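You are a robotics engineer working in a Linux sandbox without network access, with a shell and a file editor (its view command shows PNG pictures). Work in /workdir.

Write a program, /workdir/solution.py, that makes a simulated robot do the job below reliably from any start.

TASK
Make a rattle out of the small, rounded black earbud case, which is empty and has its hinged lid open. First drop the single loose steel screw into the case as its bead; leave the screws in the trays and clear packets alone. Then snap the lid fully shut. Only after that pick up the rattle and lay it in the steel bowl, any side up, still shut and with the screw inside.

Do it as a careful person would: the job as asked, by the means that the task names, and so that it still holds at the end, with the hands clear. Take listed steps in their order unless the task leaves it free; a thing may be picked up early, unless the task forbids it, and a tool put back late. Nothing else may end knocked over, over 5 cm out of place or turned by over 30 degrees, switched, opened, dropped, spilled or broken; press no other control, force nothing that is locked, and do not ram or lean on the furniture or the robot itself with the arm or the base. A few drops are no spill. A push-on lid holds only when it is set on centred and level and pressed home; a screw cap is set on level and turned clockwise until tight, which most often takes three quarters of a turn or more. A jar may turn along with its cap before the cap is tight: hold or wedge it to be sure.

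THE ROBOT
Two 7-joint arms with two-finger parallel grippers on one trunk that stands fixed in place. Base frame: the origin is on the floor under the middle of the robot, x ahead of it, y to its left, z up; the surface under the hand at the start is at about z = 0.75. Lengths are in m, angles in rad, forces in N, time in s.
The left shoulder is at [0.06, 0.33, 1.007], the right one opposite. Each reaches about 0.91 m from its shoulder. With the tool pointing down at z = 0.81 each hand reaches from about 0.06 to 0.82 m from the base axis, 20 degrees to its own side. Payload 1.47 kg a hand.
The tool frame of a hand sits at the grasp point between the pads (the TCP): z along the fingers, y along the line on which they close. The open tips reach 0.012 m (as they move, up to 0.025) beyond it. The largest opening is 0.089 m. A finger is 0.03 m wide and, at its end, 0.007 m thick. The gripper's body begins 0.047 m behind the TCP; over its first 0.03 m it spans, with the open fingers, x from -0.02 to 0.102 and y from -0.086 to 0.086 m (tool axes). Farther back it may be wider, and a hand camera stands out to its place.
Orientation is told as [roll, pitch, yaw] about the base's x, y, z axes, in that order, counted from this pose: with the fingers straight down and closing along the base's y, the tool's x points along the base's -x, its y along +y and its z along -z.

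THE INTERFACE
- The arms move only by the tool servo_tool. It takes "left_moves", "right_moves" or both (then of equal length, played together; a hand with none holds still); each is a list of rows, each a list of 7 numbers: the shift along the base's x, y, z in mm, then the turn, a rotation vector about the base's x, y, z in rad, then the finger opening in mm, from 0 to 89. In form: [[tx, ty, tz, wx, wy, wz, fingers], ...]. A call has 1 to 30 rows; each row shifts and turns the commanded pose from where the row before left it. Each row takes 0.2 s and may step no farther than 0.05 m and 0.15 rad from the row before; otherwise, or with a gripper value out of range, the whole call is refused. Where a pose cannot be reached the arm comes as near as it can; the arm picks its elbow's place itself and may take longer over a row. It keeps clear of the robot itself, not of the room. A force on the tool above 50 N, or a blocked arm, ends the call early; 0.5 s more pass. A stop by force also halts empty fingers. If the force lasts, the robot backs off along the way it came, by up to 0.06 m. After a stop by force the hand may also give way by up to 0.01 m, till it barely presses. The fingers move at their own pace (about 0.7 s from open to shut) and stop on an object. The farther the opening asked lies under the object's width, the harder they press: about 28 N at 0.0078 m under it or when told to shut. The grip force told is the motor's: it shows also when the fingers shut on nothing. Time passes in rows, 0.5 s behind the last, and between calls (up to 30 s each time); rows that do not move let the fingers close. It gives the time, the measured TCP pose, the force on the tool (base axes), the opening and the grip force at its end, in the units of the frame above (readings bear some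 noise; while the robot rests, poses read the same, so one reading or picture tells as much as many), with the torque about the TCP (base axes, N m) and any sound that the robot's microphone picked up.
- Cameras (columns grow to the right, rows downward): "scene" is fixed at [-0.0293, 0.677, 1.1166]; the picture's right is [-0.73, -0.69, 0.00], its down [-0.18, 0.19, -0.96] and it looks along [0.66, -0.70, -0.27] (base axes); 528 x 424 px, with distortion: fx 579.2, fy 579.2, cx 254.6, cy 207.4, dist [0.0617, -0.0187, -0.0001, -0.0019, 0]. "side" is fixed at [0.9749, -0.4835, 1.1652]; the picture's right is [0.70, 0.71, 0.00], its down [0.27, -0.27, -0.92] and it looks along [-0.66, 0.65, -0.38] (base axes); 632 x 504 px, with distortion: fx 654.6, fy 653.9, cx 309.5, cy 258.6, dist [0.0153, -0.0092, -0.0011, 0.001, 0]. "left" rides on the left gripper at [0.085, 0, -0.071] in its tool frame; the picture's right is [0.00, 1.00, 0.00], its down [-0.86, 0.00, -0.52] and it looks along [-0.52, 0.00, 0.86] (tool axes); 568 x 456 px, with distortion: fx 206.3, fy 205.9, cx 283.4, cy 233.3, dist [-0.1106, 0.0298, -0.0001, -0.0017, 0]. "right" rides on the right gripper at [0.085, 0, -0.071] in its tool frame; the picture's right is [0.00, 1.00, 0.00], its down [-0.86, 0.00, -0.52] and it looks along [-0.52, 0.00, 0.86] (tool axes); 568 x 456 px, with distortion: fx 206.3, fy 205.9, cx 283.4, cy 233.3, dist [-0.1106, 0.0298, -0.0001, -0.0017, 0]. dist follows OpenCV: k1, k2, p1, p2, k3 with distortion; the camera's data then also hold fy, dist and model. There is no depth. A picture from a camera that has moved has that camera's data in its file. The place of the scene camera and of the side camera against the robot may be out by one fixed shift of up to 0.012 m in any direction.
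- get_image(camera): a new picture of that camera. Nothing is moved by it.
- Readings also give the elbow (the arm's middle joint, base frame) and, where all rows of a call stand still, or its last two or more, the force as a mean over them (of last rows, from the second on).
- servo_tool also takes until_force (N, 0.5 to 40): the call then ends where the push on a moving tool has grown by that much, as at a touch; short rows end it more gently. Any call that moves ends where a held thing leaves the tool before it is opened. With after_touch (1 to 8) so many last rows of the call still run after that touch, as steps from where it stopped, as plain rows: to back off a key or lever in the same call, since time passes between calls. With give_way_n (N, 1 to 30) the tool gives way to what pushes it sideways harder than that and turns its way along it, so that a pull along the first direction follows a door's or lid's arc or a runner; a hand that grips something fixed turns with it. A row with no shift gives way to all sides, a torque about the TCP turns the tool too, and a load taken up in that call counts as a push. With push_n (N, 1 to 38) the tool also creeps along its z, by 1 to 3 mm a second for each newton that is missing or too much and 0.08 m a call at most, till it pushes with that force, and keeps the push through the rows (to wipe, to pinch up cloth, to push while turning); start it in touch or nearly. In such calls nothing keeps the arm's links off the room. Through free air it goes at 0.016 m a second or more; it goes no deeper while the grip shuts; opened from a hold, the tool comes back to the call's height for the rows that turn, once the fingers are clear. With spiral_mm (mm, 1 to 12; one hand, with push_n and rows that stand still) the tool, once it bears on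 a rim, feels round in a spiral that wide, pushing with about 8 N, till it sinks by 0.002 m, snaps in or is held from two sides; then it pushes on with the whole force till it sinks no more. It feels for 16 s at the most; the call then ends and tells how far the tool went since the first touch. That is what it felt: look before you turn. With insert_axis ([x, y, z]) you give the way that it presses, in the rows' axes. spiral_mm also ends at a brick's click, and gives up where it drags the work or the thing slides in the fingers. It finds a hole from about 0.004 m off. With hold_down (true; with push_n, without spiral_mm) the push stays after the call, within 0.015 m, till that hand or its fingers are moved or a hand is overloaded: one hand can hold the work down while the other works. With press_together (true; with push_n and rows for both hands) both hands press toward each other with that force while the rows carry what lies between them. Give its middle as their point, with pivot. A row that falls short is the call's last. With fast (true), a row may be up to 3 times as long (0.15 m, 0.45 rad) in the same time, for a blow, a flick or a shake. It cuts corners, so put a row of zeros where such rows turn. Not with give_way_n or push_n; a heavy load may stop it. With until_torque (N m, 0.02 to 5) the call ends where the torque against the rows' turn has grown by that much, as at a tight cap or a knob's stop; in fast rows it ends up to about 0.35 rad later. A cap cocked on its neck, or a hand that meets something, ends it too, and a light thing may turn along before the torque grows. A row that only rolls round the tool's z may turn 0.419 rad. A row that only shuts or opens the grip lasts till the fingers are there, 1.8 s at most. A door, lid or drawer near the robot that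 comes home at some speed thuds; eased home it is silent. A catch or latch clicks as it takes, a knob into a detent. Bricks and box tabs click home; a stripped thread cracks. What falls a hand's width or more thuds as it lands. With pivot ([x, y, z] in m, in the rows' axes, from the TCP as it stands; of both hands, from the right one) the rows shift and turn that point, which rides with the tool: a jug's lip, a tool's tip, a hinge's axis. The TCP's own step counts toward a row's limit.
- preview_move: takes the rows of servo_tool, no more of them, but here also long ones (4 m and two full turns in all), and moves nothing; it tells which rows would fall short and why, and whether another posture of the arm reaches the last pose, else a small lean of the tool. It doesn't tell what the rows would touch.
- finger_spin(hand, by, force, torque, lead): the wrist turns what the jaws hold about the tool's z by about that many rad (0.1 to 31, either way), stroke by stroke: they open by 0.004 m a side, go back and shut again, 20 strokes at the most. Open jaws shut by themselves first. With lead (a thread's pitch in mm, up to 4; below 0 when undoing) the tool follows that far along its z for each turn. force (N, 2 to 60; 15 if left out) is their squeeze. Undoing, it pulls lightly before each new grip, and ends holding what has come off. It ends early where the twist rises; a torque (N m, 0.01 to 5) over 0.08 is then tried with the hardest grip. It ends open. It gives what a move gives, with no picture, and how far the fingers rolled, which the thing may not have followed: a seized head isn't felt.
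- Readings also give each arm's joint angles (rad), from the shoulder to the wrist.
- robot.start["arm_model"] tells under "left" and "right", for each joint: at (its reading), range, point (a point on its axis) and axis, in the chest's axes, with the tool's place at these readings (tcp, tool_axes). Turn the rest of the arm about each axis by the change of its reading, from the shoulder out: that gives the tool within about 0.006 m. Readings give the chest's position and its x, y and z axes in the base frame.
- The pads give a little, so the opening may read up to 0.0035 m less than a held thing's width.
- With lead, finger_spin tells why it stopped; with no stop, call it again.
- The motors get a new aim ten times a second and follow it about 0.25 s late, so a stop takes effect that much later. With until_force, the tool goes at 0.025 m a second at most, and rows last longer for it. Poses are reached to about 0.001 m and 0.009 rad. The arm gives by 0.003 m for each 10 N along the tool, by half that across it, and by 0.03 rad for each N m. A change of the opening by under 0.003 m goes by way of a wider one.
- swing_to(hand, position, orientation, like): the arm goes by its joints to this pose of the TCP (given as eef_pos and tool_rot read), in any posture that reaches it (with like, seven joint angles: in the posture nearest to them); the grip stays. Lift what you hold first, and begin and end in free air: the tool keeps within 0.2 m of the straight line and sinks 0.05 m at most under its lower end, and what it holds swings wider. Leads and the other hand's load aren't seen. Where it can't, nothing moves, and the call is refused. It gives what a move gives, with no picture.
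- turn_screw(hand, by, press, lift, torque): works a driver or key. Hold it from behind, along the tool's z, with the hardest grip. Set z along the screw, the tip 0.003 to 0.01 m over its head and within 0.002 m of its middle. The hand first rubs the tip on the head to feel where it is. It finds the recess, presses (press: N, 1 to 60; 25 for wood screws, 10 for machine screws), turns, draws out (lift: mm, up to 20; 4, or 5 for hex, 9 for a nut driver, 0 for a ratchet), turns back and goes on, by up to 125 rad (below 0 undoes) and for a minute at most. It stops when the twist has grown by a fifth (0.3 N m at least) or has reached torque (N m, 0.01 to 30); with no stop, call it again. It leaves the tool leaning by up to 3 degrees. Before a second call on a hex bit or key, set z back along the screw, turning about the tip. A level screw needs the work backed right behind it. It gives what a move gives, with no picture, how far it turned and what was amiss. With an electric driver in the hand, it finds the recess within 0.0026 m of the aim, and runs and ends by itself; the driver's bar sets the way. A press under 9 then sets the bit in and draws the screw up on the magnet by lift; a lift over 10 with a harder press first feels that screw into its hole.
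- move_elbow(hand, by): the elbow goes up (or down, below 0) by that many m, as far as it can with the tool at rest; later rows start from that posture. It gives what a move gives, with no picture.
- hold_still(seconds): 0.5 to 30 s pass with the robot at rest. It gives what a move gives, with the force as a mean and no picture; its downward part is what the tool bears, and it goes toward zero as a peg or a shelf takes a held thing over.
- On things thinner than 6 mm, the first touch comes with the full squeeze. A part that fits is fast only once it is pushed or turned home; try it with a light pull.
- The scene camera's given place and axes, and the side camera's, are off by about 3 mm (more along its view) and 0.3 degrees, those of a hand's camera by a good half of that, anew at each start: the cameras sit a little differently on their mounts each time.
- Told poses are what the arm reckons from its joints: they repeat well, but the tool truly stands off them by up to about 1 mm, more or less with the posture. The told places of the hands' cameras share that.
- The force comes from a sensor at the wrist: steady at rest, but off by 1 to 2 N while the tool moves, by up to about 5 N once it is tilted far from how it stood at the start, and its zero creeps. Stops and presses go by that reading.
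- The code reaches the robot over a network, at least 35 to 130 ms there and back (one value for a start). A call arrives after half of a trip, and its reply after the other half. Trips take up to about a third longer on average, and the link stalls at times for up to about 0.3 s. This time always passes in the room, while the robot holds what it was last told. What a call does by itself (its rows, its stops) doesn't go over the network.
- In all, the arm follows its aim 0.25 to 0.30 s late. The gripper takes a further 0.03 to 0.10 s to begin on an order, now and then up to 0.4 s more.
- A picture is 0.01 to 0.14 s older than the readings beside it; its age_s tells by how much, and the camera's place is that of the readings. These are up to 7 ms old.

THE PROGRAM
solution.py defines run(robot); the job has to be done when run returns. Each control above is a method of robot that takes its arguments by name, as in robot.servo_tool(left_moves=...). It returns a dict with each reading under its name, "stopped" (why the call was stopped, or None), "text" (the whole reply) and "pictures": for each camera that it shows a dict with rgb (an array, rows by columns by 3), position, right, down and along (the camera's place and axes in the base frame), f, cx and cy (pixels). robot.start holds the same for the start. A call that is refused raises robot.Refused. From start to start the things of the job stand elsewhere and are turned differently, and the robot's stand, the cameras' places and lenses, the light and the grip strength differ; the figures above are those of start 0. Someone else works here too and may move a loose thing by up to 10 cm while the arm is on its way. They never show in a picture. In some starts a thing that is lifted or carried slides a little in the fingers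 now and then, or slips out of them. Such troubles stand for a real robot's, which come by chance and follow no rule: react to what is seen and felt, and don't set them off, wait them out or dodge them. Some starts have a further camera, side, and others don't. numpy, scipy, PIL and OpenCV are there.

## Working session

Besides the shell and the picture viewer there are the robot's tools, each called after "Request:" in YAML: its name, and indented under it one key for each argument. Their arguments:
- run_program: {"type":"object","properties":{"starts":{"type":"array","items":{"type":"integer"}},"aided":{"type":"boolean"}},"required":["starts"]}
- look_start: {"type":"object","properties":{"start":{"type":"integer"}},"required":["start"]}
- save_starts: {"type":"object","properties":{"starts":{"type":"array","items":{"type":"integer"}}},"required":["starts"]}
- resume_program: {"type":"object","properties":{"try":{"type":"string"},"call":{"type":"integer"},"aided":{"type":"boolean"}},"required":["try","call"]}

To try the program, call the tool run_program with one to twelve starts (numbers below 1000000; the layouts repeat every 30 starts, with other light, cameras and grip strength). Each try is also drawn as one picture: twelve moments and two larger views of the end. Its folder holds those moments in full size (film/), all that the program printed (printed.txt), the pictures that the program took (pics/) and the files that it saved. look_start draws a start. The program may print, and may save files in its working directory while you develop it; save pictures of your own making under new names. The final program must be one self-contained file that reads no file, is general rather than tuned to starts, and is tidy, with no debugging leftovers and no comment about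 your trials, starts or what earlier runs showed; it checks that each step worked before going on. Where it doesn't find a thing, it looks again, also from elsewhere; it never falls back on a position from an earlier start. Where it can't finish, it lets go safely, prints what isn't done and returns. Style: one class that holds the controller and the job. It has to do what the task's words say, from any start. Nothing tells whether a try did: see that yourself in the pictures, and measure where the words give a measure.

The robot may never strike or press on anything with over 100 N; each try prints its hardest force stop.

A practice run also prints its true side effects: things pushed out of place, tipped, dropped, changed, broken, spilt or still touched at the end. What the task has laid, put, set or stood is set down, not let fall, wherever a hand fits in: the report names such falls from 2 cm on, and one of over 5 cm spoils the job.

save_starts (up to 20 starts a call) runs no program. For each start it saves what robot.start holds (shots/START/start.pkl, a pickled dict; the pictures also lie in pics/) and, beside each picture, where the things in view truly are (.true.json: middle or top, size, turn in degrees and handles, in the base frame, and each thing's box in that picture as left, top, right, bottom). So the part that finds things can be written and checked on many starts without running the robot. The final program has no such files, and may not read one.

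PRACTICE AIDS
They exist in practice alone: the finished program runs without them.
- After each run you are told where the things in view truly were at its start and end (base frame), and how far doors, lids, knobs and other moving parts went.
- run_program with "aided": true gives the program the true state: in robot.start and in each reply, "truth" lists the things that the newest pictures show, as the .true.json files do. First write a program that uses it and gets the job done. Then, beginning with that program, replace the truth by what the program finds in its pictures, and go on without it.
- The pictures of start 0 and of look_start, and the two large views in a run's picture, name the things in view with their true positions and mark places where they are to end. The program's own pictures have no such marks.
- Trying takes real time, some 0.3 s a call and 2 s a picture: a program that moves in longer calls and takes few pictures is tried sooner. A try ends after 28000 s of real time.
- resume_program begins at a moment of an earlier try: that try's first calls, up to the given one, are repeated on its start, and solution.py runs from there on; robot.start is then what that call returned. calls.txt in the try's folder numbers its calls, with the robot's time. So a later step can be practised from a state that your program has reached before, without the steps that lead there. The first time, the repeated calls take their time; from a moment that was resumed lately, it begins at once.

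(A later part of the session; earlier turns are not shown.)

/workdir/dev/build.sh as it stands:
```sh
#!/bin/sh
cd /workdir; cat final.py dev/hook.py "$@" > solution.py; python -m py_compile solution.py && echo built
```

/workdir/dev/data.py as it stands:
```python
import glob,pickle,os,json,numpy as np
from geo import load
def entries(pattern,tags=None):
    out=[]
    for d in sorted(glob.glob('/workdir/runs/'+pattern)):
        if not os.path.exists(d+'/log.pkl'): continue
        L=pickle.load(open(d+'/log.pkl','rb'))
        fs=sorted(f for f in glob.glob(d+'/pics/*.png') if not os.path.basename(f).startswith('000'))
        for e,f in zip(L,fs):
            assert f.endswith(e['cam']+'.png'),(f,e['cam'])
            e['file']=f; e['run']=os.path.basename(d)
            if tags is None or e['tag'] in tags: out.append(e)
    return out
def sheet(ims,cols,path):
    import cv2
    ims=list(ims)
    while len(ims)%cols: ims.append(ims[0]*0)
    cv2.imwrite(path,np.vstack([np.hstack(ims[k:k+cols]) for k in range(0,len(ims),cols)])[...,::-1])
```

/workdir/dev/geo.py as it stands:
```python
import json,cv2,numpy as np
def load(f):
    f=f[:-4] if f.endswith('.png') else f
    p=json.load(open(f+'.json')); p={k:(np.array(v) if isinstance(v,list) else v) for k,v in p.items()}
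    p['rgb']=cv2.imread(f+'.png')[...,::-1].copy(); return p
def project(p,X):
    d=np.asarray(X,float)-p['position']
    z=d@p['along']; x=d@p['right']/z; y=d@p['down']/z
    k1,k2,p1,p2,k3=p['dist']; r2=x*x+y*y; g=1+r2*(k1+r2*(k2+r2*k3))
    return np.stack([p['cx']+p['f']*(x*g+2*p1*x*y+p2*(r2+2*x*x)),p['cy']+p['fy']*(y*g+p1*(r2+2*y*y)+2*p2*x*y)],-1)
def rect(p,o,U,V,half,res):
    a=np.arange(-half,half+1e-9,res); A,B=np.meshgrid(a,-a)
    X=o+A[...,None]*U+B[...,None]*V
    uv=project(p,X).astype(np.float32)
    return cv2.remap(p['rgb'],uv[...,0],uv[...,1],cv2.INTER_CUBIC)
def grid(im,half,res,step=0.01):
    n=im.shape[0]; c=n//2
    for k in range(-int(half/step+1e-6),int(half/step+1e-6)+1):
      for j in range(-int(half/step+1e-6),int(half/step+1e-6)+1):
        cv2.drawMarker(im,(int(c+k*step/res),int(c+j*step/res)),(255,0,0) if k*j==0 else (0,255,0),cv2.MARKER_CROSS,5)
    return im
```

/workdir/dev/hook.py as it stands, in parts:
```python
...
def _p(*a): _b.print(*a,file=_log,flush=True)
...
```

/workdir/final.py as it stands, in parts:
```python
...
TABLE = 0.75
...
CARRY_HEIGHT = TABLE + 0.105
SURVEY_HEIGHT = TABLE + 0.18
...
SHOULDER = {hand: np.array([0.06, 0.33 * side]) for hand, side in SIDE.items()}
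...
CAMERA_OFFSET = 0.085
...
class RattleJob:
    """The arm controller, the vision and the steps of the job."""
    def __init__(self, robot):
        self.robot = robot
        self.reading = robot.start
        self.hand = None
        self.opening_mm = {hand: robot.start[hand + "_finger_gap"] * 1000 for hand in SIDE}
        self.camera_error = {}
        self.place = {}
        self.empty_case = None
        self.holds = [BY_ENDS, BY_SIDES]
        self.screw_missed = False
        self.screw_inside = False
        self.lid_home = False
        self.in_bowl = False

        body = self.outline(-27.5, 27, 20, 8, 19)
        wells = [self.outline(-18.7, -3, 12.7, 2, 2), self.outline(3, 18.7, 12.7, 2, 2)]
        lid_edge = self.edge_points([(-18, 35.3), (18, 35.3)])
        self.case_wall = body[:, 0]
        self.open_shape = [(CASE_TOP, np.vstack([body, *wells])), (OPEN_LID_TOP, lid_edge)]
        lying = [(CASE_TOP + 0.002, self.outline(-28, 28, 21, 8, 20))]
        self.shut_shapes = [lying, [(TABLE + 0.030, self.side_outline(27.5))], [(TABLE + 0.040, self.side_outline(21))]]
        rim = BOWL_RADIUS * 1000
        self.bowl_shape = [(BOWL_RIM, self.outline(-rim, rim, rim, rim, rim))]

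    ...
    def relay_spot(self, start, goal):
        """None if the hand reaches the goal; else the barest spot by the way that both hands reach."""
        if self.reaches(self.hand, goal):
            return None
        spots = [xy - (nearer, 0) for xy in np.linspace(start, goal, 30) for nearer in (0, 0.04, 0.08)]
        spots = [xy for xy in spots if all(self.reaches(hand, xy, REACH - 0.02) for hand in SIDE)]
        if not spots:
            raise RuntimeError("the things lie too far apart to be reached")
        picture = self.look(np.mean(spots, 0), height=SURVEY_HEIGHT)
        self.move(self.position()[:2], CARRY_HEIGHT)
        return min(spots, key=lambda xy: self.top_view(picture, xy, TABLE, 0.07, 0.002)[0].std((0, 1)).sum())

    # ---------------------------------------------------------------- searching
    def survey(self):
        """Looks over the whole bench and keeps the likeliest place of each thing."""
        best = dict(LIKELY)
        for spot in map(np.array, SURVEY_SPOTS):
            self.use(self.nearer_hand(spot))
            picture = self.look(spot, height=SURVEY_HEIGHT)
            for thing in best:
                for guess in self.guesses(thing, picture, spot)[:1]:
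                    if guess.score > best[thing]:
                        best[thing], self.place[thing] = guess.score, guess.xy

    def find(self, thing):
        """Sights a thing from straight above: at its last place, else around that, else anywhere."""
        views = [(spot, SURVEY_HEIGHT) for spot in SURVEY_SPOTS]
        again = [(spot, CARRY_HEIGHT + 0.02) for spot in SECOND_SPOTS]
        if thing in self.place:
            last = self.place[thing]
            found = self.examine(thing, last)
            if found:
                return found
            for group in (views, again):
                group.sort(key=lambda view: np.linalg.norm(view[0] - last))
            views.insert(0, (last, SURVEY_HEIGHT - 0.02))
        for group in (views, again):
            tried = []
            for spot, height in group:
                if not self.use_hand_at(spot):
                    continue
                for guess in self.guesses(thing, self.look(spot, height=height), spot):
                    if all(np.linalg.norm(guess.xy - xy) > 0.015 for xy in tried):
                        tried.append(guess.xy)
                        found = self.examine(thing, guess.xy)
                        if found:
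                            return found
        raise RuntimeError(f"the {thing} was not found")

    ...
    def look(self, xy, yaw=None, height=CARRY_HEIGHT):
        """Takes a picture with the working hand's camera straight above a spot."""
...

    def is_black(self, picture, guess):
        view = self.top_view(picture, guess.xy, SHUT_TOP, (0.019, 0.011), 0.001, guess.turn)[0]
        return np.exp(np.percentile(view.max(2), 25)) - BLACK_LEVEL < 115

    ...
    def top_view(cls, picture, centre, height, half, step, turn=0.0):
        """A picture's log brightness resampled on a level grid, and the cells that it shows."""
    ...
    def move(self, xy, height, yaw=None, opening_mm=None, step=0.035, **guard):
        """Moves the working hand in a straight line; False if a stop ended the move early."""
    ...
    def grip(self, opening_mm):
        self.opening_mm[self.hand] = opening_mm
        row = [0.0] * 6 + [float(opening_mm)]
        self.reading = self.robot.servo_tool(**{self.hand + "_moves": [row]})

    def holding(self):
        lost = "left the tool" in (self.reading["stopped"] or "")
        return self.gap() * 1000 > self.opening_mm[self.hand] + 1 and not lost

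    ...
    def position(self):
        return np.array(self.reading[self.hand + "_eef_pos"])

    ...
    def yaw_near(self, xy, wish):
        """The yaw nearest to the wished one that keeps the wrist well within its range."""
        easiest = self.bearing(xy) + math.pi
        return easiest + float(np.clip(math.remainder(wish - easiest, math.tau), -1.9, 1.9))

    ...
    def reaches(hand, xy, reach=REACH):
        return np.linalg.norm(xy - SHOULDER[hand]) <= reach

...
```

View /workdir/dev/s4237.png

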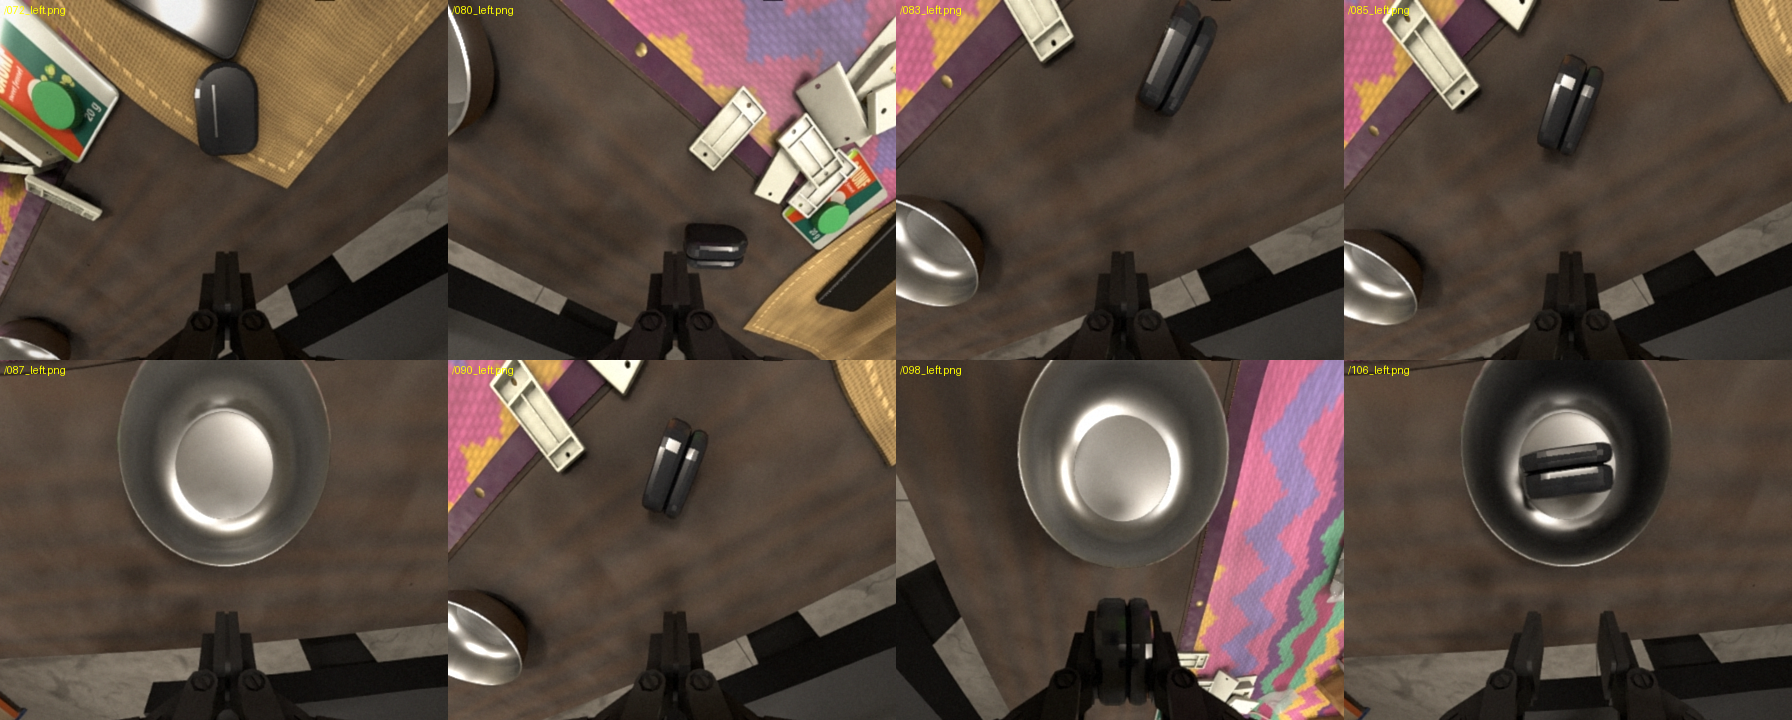

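View /workdir/runs/035_start4237/film.png

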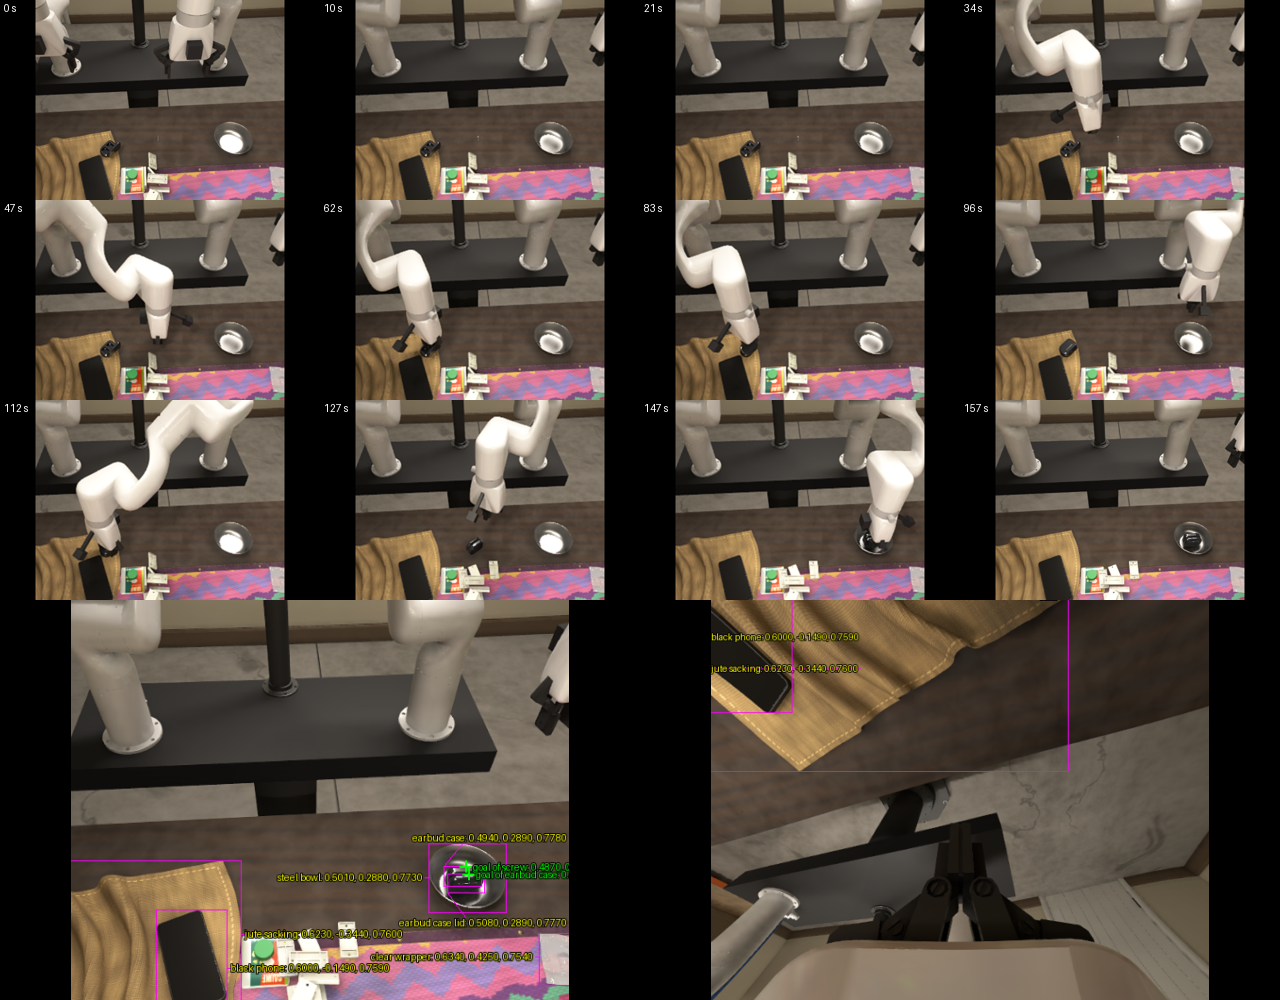

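```bash
cd /workdir && python - <<'E'
s=open('final.py').read()
def rep(a,b):
    global s
    assert s.count(a)==1,(s.count(a),a)
    s=s.replace(a,b)
rep('''        self.place = {}
''','''        self.place = {}
        self.overviews = []
''')
rep('''            picture = self.look(spot, height=SURVEY_HEIGHT)
            for thing in best:
''','''            picture = self.look(spot, height=SURVEY_HEIGHT)
            self.overviews.append(picture)
            for thing in best:
''')
rep('''        return min(spots, key=lambda xy: self.top_view(picture, xy, TABLE, 0.07, 0.002)[0].std((0, 1)).sum())
''','''        return min(spots, key=lambda xy: self.clutter([picture], xy))

    def waypoint(self, start, goal):
        """The spot by way of which a load passes over the barest bench, with nothing to fall on."""
        way = goal - start
        spots = [start + ahead * way + aside * np.array([-way[1], way[0]])
                 for ahead in (0.2, 0.4, 0.6) for aside in np.linspace(-0.3, 0.3, 7)]

        def exposure(via):
            return sum(np.linalg.norm(via - end) * self.clutter(self.overviews, via + share * (end - via))
                       for end in (start, goal) for share in (0.1, 0.3, 0.5, 0.7, 0.9))

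        return min((xy for xy in spots if self.reaches(self.hand, xy)), key=exposure, default=start)
''')
rep('''    def is_black(self, picture, guess):''','''    def clutter(self, pictures, xy):
        """How much the colours vary round a spot on the bench, in the picture that shows most of it."""
        views = (self.top_view(picture, xy, TABLE, 0.075, 0.005) for picture in pictures)
        view, seen = max(views, key=lambda pair: pair[1].sum())
        return view[seen].std(0).sum() if seen.mean() > 0.5 else math.inf

    def is_black(self, picture, guess):''')
rep('''        last = self.place[thing]
        x, y = self.position()[:2] - last
        yaw = self.yaw_near(last, math.atan2(y, x))
''','''        last = self.place[thing]
        via = self.waypoint(self.position()[:2], last)
        yaw = self.yaw_near(last, math.atan2(*(via - last)[::-1]))
        self.move(via, CARRY_HEIGHT)
        if not self.holding():
            return None
''')
open('dev/wip.py','w').write(s)
E
cat > dev/routes.py <<'E'
import sys,glob,json,time; sys.path[:0]=['/workdir','/workdir/dev']
import numpy as np, types, cv2
from geo import load
from data import sheet
import wip
def truth(s):
    T={}
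    for f in glob.glob(f'shots/{s%30}/**/*.true.json',recursive=True):
        j=json.load(open(f)); j=j if isinstance(j,list) else j.get('things',j.get('truth'))
        for t in j: T[t['name']]=t
    return [np.array(T[k]['centre'][:2]) for k in('steel bowl','earbud case','screw')]
ims=[]
for d in sorted(glob.glob('runs/'+sys.argv[1])):
    R=types.SimpleNamespace(start={'left_finger_gap':0,'right_finger_gap':0}); J=wip.RattleJob(R)
    fs=[f for f in sorted(glob.glob(d+'/pics/*.png')) if '000_' not in f]
    J.overviews=[load(f) for f in fs[:4]]
    b,c,w=truth(int(d.split('start')[-1]))
    C=np.array([0.5,0.04]); st=0.002; H=(0.26,0.40)
    V=[J.top_view(p,C,0.75,H,st) for p in J.overviews]
    y,x=np.mgrid[-200:201,-130:131]*st
    D=np.array([np.hypot(x+C[0]-p['position'][0],y+C[1]-p['position'][1])+10*~v[1] for p,v in zip(J.overviews,V)])
    M=np.take_along_axis(np.array([v[0] for v in V]),D.argmin(0)[None,...,None],0)[0]
    im=np.uint8(np.clip((np.exp(M)-20)/255,0,1)**0.7*255).copy()
    px=lambda q:tuple(int(v) for v in (q-C+H)/st)
    t=time.time()
    for a,g,col in((w,c,(0,255,255)),(c,b,(255,0,0))):
        J.hand=min(wip.SIDE,key=lambda h:max(np.linalg.norm(q-wip.SHOULDER[h]) for q in(a,g)))
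        v=J.waypoint(a,g); cv2.polylines(im,[np.int32([px(a),px(v),px(g)])],False,col,2)
    im=im[::-1].copy(); cv2.putText(im,d.split('start')[-1]+' %.1fs'%(time.time()-t),(2,14),0,0.5,(255,255,0),1); ims.append(im)
sheet(ims,7,'dev/routes.png')
E
python dev/routes.py '03[45]_*'
```

```text
(no output)
```

View /workdir/dev/routes.png

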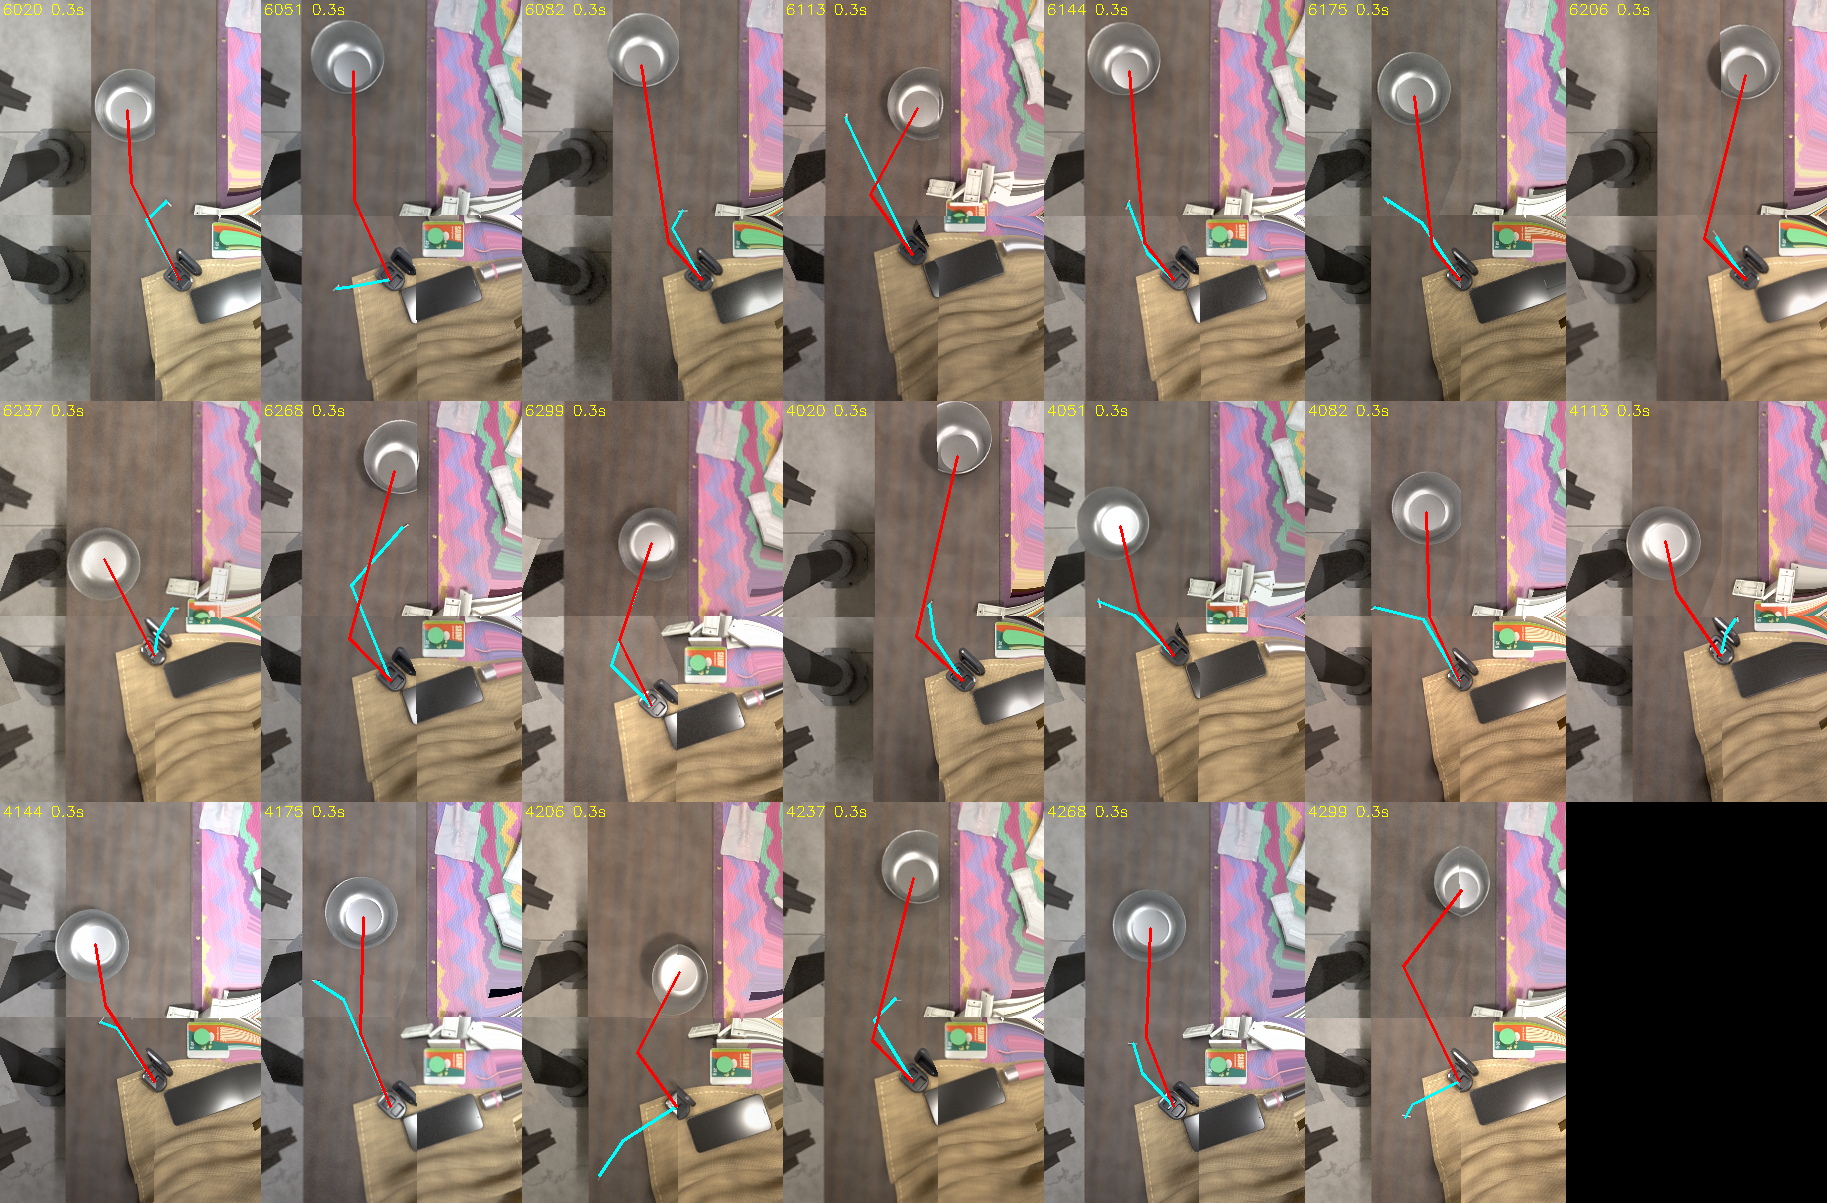

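```bash
cd /workdir && python - <<'E'
s=open('dev/wip.py').read()
def rep(a,b):
    global s
    assert s.count(a)==1,(s.count(a),a)
    s=s.replace(a,b)
rep('''                 for ahead in (0.2, 0.4, 0.6) for aside in np.linspace(-0.3, 0.3, 7)]
''','''                 for ahead in (0, 0.2, 0.4, 0.6) for aside in np.linspace(-0.3, 0.3, 7)]
        spots = [xy for xy in spots if self.reaches(self.hand, xy) and np.linalg.norm(xy - goal) > CAMERA_OFFSET]
''')
rep('''        return min((xy for xy in spots if self.reaches(self.hand, xy)), key=exposure, default=start)
''','''        return min(spots, key=exposure, default=start)
''')
rep('''        """How much the colours vary round a spot on the bench, in the picture that shows most of it."""
''','''        """How much the bench's colours vary round a spot; what no picture shows counts as cluttered."""
''')
rep('''        return view[seen].std(0).sum() if seen.mean() > 0.5 else math.inf
''','''        return view.std((0, 1)).sum() + 2 * (1 - seen.mean())
''')
rep('''        via = self.waypoint(self.position()[:2], last)
        yaw = self.yaw_near(last, math.atan2(*(via - last)[::-1]))
        self.move(via, CARRY_HEIGHT)
        if not self.holding():
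            return None
''','''        self.move(self.waypoint(self.position()[:2], last), CARRY_HEIGHT)
        if not self.holding():
            return None
        x, y = self.position()[:2] - last
        yaw = self.yaw_near(last, math.atan2(y, x))
''')
rep('''"""The spot by way of which a load passes over the barest bench, with nothing to fall on."""''','''"""The spot by way of which a load passes over the barest bench, where it can harm nothing."""''')
open('dev/wip.py','w').write(s); open('final.py','w').write(s)
E
awk 'length>120' final.py; diff dev/final_v6.py final.py; python dev/routes.py '02[56]_*'
cat > dev/x17.py <<'E'
MAX_STEPS=30
class _X(_Dev):
    n=0
    def find_in_passing(s,thing):
        if thing!='bowl' or s.n>=3: return super().find_in_passing(thing)
        s.n+=1
        a=s.position()[:2]; g=s.place['bowl']; via=s.waypoint(a,g)
        if s.n==1: s.y=s.robot.T['earbud case']['centre'][1]; s.y=a[1]+0.10
        if via[1]>=s.y and a[1]<s.y: p=a+(via-a)*(s.y-a[1])/(via[1]-a[1]); d=via-a
        else:
            s.move(via,CARRY_HEIGHT); p=via+(g-via)*max(0,(s.y-via[1])/(g[1]-via[1])); d=g-via
        d=d/np.linalg.norm(d); s.move(p-0.035*d,CARRY_HEIGHT)
        rows=[[*map(float,35*d),0,0,0,0,o] for o in (0,89,89)]
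        s.reading=s.robot.servo_tool(**{s.hand+'_moves':rows}); s.grip(0)
        s.robot.get_image(camera='scene'); t=s.robot.T['earbud case']
        _p('RES let go near',np.round(p,3),'via',np.round(via,3),'lies',t['centre'])
        return None
_JOB=_X
E
sh dev/build.sh dev/x17.py
```

```text
74a75
>         self.overviews = []
318c319,332
<         return min(spots, key=lambda xy: self.top_view(picture, xy, TABLE, 0.07, 0.002)[0].std((0, 1)).sum())
---
>         return min(spots, key=lambda xy: self.clutter([picture], xy))
> 
>     def waypoint(self, start, goal):
>         """The spot by way of which a load passes over the barest bench, where it can harm nothing."""
>         way = goal - start
>         spots = [start + ahead * way + aside * np.array([-way[1], way[0]])
>                  for ahead in (0, 0.2, 0.4, 0.6) for aside in np.linspace(-0.3, 0.3, 7)]
>         spots = [xy for xy in spots if self.reaches(self.hand, xy) and np.linalg.norm(xy - goal) > CAMERA_OFFSET]
> 
>         def exposure(via):
>             return sum(np.linalg.norm(via - end) * self.clutter(self.overviews, via + share * (end - via))
>                        for end in (start, goal) for share in (0.1, 0.3, 0.5, 0.7, 0.9))
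> 
>         return min(spots, key=exposure, default=start)
327a342
>             self.overviews.append(picture)
373a389,391
>         self.move(self.waypoint(self.position()[:2], last), CARRY_HEIGHT)
>         if not self.holding():
>             return None
471a490,495
> 
>     def clutter(self, pictures, xy):
>         """How much the bench's colours vary round a spot; what no picture shows counts as cluttered."""
>         views = (self.top_view(picture, xy, TABLE, 0.075, 0.005) for picture in pictures)
>         view, seen = max(views, key=lambda pair: pair[1].sum())
>         return view.std((0, 1)).sum() + 2 * (1 - seen.mean())
built
```

View /workdir/dev/routes.png

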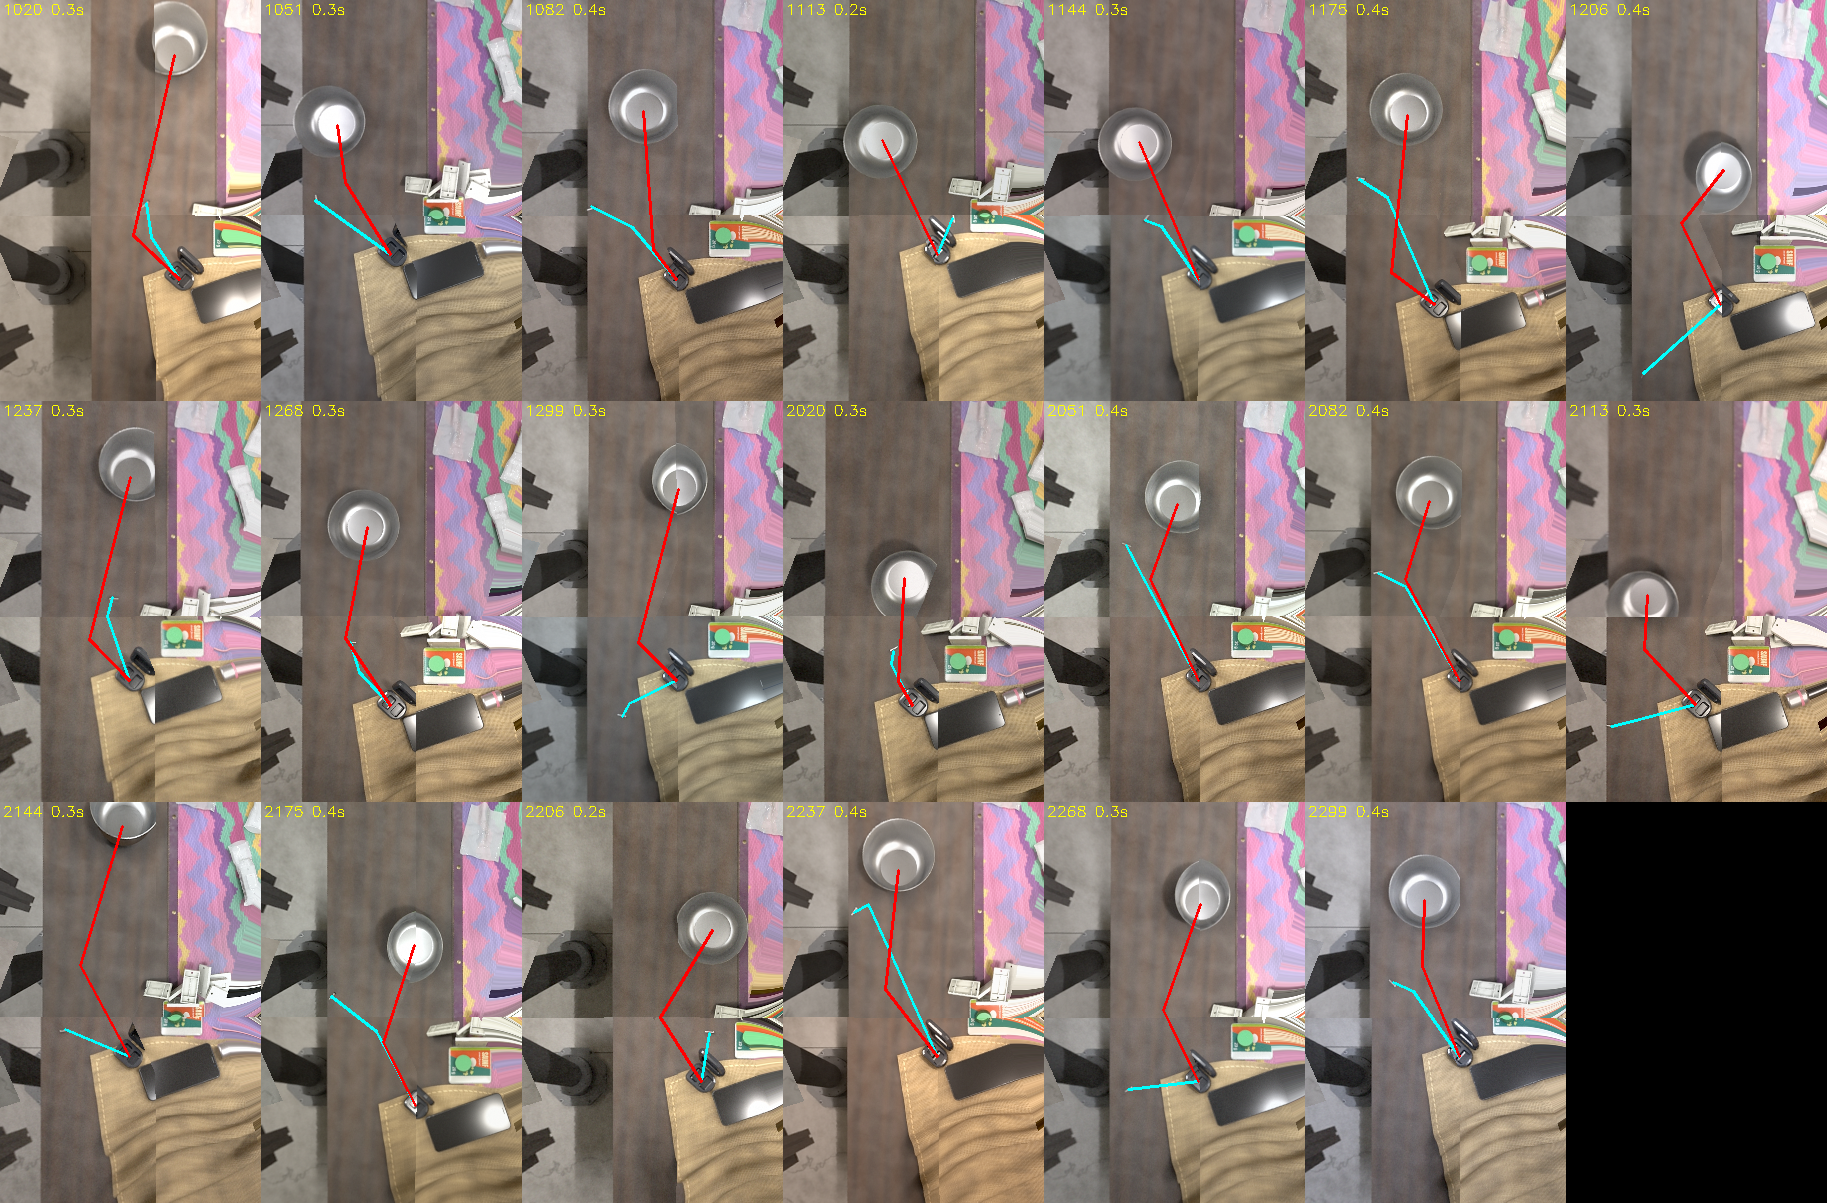

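Request:
run_program:
  starts: [67,76,75]
  aided: true

```text
start 67: the program ran to its end; ended at 222 s after 144 calls; force stops 0; side effects: none; picture: runs/036_start67/film.png
truly, at the start (base frame, m): screw middle [0.465, 0.048, 0.752], turned 177.0 degrees; earbud case middle [0.499, -0.116, 0.76], turned -42.0 degrees; earbud case lid middle [0.52, -0.094, 0.789], turned to 100.0 degrees (shut 0.0, open 100.0); steel bowl middle [0.501, 0.288, 0.773], turned 126.0 degrees; jute sacking middle [0.624, -0.344, 0.76], its own corners [[0.422, -0.115, 0.753], [0.519, -0.646, 0.752], [0.849, -0.586, 0.754], [0.746, -0.076, 0.754]], 70% lying open; black phone middle [0.599, -0.149, 0.759], turned -71.0 degrees; blanking plate middle [0.554, 0.024, 0.768], turned 180.0 degrees; blanking plate middle [0.618, 0.035, 0.782], turned -97.0 degrees; blanking plate middle [0.603, 0.027, 0.766], turned 37.0 degrees; small oil bottle middle [0.703, -0.103, 0.765], turned 111.0 degrees; blanking plate middle [0.606, 0.0, 0.765], turned -180.0 degrees; blanking plate middle [0.642, 0.039, 0.764], turned -96.0 degrees; green bottle cap middle [0.591, -0.038, 0.762], turned -90.0 degrees; oil bottle cap middle [0.724, -0.095, 0.766], turned 111.0 degrees; fennel sachet middle [0.605, -0.039, 0.754], its own corners [[0.564, -0.004, 0.754], [0.564, -0.074, 0.754], [0.645, -0.074, 0.754], [0.645, -0.004, 0.754]], 100% lying open; blanking plate middle [0.676, 0.011, 0.774], turned 152.0 degrees
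truly, at the end (base frame, m): screw middle [0.494, 0.291, 0.765], turned 176.0 degrees; earbud case middle [0.492, 0.306, 0.764], turned 92.0 degrees; earbud case lid middle [0.492, 0.306, 0.778], turned to 0.0 degrees (shut 0.0, open 100.0); steel bowl middle [0.491, 0.305, 0.773], turned 127.0 degrees; jute sacking middle [0.624, -0.344, 0.76], its own corners [[0.422, -0.113, 0.753], [0.519, -0.646, 0.752], [0.849, -0.586, 0.754], [0.746, -0.076, 0.754]], 70% lying open; clear wrapper middle [0.634, 0.425, 0.754], its own corners [[0.663, 0.368, 0.752], [0.68, 0.467, 0.752], [0.61, 0.483, 0.755], [0.585, 0.387, 0.752]], 98% lying open; green card scrap middle [0.61, 0.534, 0.753], its own corners [[0.581, 0.55, 0.753], [0.616, 0.502, 0.753], [0.639, 0.518, 0.752], [0.604, 0.566, 0.754]], 100% lying open; black phone middle [0.6, -0.15, 0.759], turned -70.0 degrees
truly, parts that move: earbud case lid turns from 0 (shut) to 100 (open) degrees: 100 at the start, -0 to 100 on the way, 0 at the end; piano switch rocker turns from 0 (shut) to 10 (open) degrees: 0 at the start, 0 to 0 on the way, 0 at the end
The case slipped out of the fingers.
The case slipped out of the fingers.
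The case slipped out of the fingers.
The case did not come up with the fingers.
The rattle lies shut in the bowl.

start 76: the program ran to its end; ended at 240 s after 152 calls; force stops 0; side effects: none; picture: runs/036_start76/film.png
truly, at the start (base frame, m): screw middle [0.614, -0.022, 0.752], turned -7.0 degrees; earbud case middle [0.599, -0.117, 0.76], turned -42.0 degrees; earbud case lid middle [0.62, -0.094, 0.789], turned to 100.0 degrees (shut 0.0, open 100.0); steel bowl middle [0.621, 0.185, 0.773], turned -72.0 degrees; blanking plate middle [0.654, 0.024, 0.768], turned 180.0 degrees; blanking plate middle [0.718, 0.035, 0.782], turned -97.0 degrees; blanking plate middle [0.703, 0.027, 0.766], turned 37.0 degrees; blanking plate middle [0.706, 0.0, 0.765], turned -180.0 degrees; green bottle cap middle [0.691, -0.038, 0.762], turned -90.0 degrees; blanking plate middle [0.742, 0.039, 0.764], turned -97.0 degrees; fennel sachet middle [0.705, -0.039, 0.754], its own corners [[0.664, -0.004, 0.754], [0.664, -0.074, 0.754], [0.745, -0.074, 0.754], [0.745, -0.004, 0.754]], 100% lying open; black phone middle [0.699, -0.149, 0.759], turned -71.0 degrees
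truly, at the end (base frame, m): screw middle [0.537, 0.177, 0.765], turned -16.0 degrees; earbud case middle [0.544, 0.19, 0.764], turned 70.0 degrees; earbud case lid middle [0.545, 0.19, 0.778], turned to -0.0 degrees (shut 0.0, open 100.0); steel bowl middle [0.542, 0.188, 0.773], turned -72.0 degrees; jute sacking middle [0.723, -0.344, 0.76], its own corners [[0.521, -0.112, 0.753], [0.619, -0.646, 0.752], [0.949, -0.586, 0.754], [0.846, -0.077, 0.754]], 70% lying open; green card scrap middle [0.71, 0.534, 0.753], its own corners [[0.681, 0.55, 0.753], [0.716, 0.501, 0.753], [0.739, 0.518, 0.752], [0.704, 0.566, 0.754]], 100% lying open; clear wrapper middle [0.734, 0.425, 0.754], its own corners [[0.763, 0.368, 0.752], [0.78, 0.467, 0.752], [0.71, 0.483, 0.755], [0.685, 0.386, 0.752]], 98% lying open
truly, parts that move: earbud case lid turns from 0 (shut) to 100 (open) degrees: 100 at the start, -0 to 100 on the way, -0 at the end; piano switch rocker turns from 0 (shut) to 10 (open) degrees: 0 at the start, 0 to 0 on the way, 0 at the end
The case slipped out of the fingers.
The case slipped out of the fingers.
The case slipped out of the fingers.
The case did not come up with the fingers.
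The rattle lies shut in the bowl.

start 75: the program ran to its end; ended at 217 s after 133 calls; force stops 0; side effects: none; picture: runs/036_start75/film.png
truly, at the start (base frame, m): screw middle [0.381, 0.053, 0.752], turned 46.0 degrees; earbud case middle [0.549, -0.167, 0.76], turned -42.0 degrees; earbud case lid middle [0.57, -0.144, 0.789], turned to 100.0 degrees (shut 0.0, open 100.0); steel bowl middle [0.547, 0.154, 0.773], turned -38.0 degrees; blanking plate middle [0.604, -0.026, 0.768], turned 180.0 degrees; blanking plate middle [0.668, -0.015, 0.782], turned -97.0 degrees; black phone middle [0.649, -0.199, 0.759], turned -71.0 degrees; blanking plate middle [0.653, -0.023, 0.766], turned 37.0 degrees; blanking plate middle [0.656, -0.05, 0.765], turned -180.0 degrees; green bottle cap middle [0.641, -0.088, 0.762], turned -90.0 degrees
truly, at the end (base frame, m): screw middle [0.545, 0.144, 0.765], turned -42.0 degrees; earbud case middle [0.548, 0.154, 0.764], turned 69.0 degrees; earbud case lid middle [0.549, 0.154, 0.778], turned to 0.0 degrees (shut 0.0, open 100.0); steel bowl middle [0.547, 0.154, 0.773], turned -38.0 degrees; jute sacking middle [0.673, -0.394, 0.76], its own corners [[0.471, -0.163, 0.753], [0.568, -0.696, 0.752], [0.899, -0.636, 0.754], [0.796, -0.127, 0.754]], 70% lying open; clear wrapper middle [0.684, 0.375, 0.754], its own corners [[0.713, 0.318, 0.752], [0.73, 0.417, 0.752], [0.66, 0.433, 0.755], [0.635, 0.336, 0.752]], 98% lying open; black phone middle [0.65, -0.2, 0.759], turned -70.0 degrees
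truly, parts that move: earbud case lid turns from 0 (shut) to 100 (open) degrees: 100 at the start, -0 to 100 on the way, 0 at the end; piano switch rocker turns from 0 (shut) to 10 (open) degrees: 0 at the start, 0 to 0 on the way, 0 at the end
The case slipped out of the fingers.
The case slipped out of the fingers.
The case slipped out of the fingers.
The rattle lies shut in the bowl.
```

```bash
cd /workdir && for d in runs/036_*; do echo $d; grep -E "^RES|^PRINT|None \[" $d/log.txt | grep -v ONCASE | cut -c1-140; done
```

```text
runs/036_start67
RES let go near [ 0.421 -0.019] via [ 0.416 -0.036] lies [0.436, 0.012, 0.757]
PRINT The case slipped out of the fingers.
RES let go near [0.421 0.075] via [0.421 0.075] lies [0.425, 0.084, 0.757]
PRINT The case slipped out of the fingers.
   SIGHT case None [0.446 0.14 ] [0.425, 0.084, 0.757]
RES let go near [0.489 0.2  ] via [0.489 0.2  ] lies [0.494, 0.207, 0.757]
PRINT The case slipped out of the fingers.
   SIGHT case None [0.496 0.271] [0.494, 0.207, 0.757]
PRINT The case did not come up with the fingers.
PRINT The rattle lies shut in the bowl.
runs/036_start75
RES let go near [ 0.499 -0.064] via [ 0.485 -0.037] lies [0.488, -0.054, 0.757]
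PRINT The case slipped out of the fingers.
RES let go near [ 0.479 -0.006] via [ 0.479 -0.006] lies [0.503, -0.015, 0.757]
PRINT The case slipped out of the fingers.
   SIGHT case None [0.506 0.058] [0.503, -0.015, 0.757]
RES let go near [ 0.485 -0.01 ] via [ 0.485 -0.01 ] lies [0.484, -0.013, 0.757]
PRINT The case slipped out of the fingers.
   SIGHT case None [0.509 0.055] [0.484, -0.013, 0.757]
PRINT The rattle lies shut in the bowl.
runs/036_start76
   SIGHT bowl None [0.621 0.184] [0.539, 0.18, 0.773]
RES let go near [ 0.542 -0.013] via [0.505 0.049] lies [0.55, -0.039, 0.757]
PRINT The case slipped out of the fingers.
   SIGHT case None [0.506 0.047] [0.55, -0.039, 0.757]
RES let go near [ 0.535 -0.013] via [0.502 0.047] lies [0.487, 0.045, 0.757]
PRINT The case slipped out of the fingers.
RES let go near [0.51  0.066] via [0.51  0.066] lies [0.517, 0.082, 0.757]
PRINT The case slipped out of the fingers.
   SIGHT case None [0.526 0.133] [0.517, 0.082, 0.757]
PRINT The case did not come up with the fingers.
PRINT The rattle lies shut in the bowl.
```

```bash
cd /workdir && python -m py_compile final.py && cp final.py dev/final_v7.py && cp final.py solution.py && cmp final.py solution.py && echo installed && grep -nE "open\(|truth|pickle|TODO|debug" solution.py; awk 'length>120' solution.py; sed -n '305,335p;383,408p' solution.py
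```

```text
installed
        else:
            print(f"The {thing} slipped out of the fingers.")
            self.place[thing] = self.position()[:2]

    def relay_spot(self, start, goal):
        """None if the hand reaches the goal; else the barest spot by the way that both hands reach."""
        if self.reaches(self.hand, goal):
            return None
        spots = [xy - (nearer, 0) for xy in np.linspace(start, goal, 30) for nearer in (0, 0.04, 0.08)]
        spots = [xy for xy in spots if all(self.reaches(hand, xy, REACH - 0.02) for hand in SIDE)]
        if not spots:
            raise RuntimeError("the things lie too far apart to be reached")
        picture = self.look(np.mean(spots, 0), height=SURVEY_HEIGHT)
        self.move(self.position()[:2], CARRY_HEIGHT)
        return min(spots, key=lambda xy: self.clutter([picture], xy))

    def waypoint(self, start, goal):
        """The spot by way of which a load passes over the barest bench, where it can harm nothing."""
        way = goal - start
        spots = [start + ahead * way + aside * np.array([-way[1], way[0]])
                 for ahead in (0, 0.2, 0.4, 0.6) for aside in np.linspace(-0.3, 0.3, 7)]
        spots = [xy for xy in spots if self.reaches(self.hand, xy) and np.linalg.norm(xy - goal) > CAMERA_OFFSET]

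        def exposure(via):
            return sum(np.linalg.norm(via - end) * self.clutter(self.overviews, via + share * (end - via))
                       for end in (start, goal) for share in (0.1, 0.3, 0.5, 0.7, 0.9))

        return min(spots, key=exposure, default=start)

    # ---------------------------------------------------------------- searching

            found = self.find(thing)
        return found

    def find_in_passing(self, thing):
        """Sights the goal of a carry on the way to it; None if it is gone or the load is lost."""
        last = self.place[thing]
        self.move(self.waypoint(self.position()[:2], last), CARRY_HEIGHT)
        if not self.holding():
            return None
        x, y = self.position()[:2] - last
        yaw = self.yaw_near(last, math.atan2(y, x))
        for spot in (last + 0.07 * back * self.heading(yaw) for back in (0, -1, 1)):
            for _ in range(4):
                picture = self.look(spot, yaw)
                if not self.holding():
                    return None
                found = self.sighting(thing, picture, spot)
                if found and np.linalg.norm(found.xy - spot) < 0.006:
                    self.place[thing] = found.xy
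                    return found
                guesses = [found] if found else self.guesses(thing, picture, spot)
                if not guesses or np.linalg.norm(guesses[0].xy - last) > 0.13:
                    break
                spot = guesses[0].xy
        return None
```

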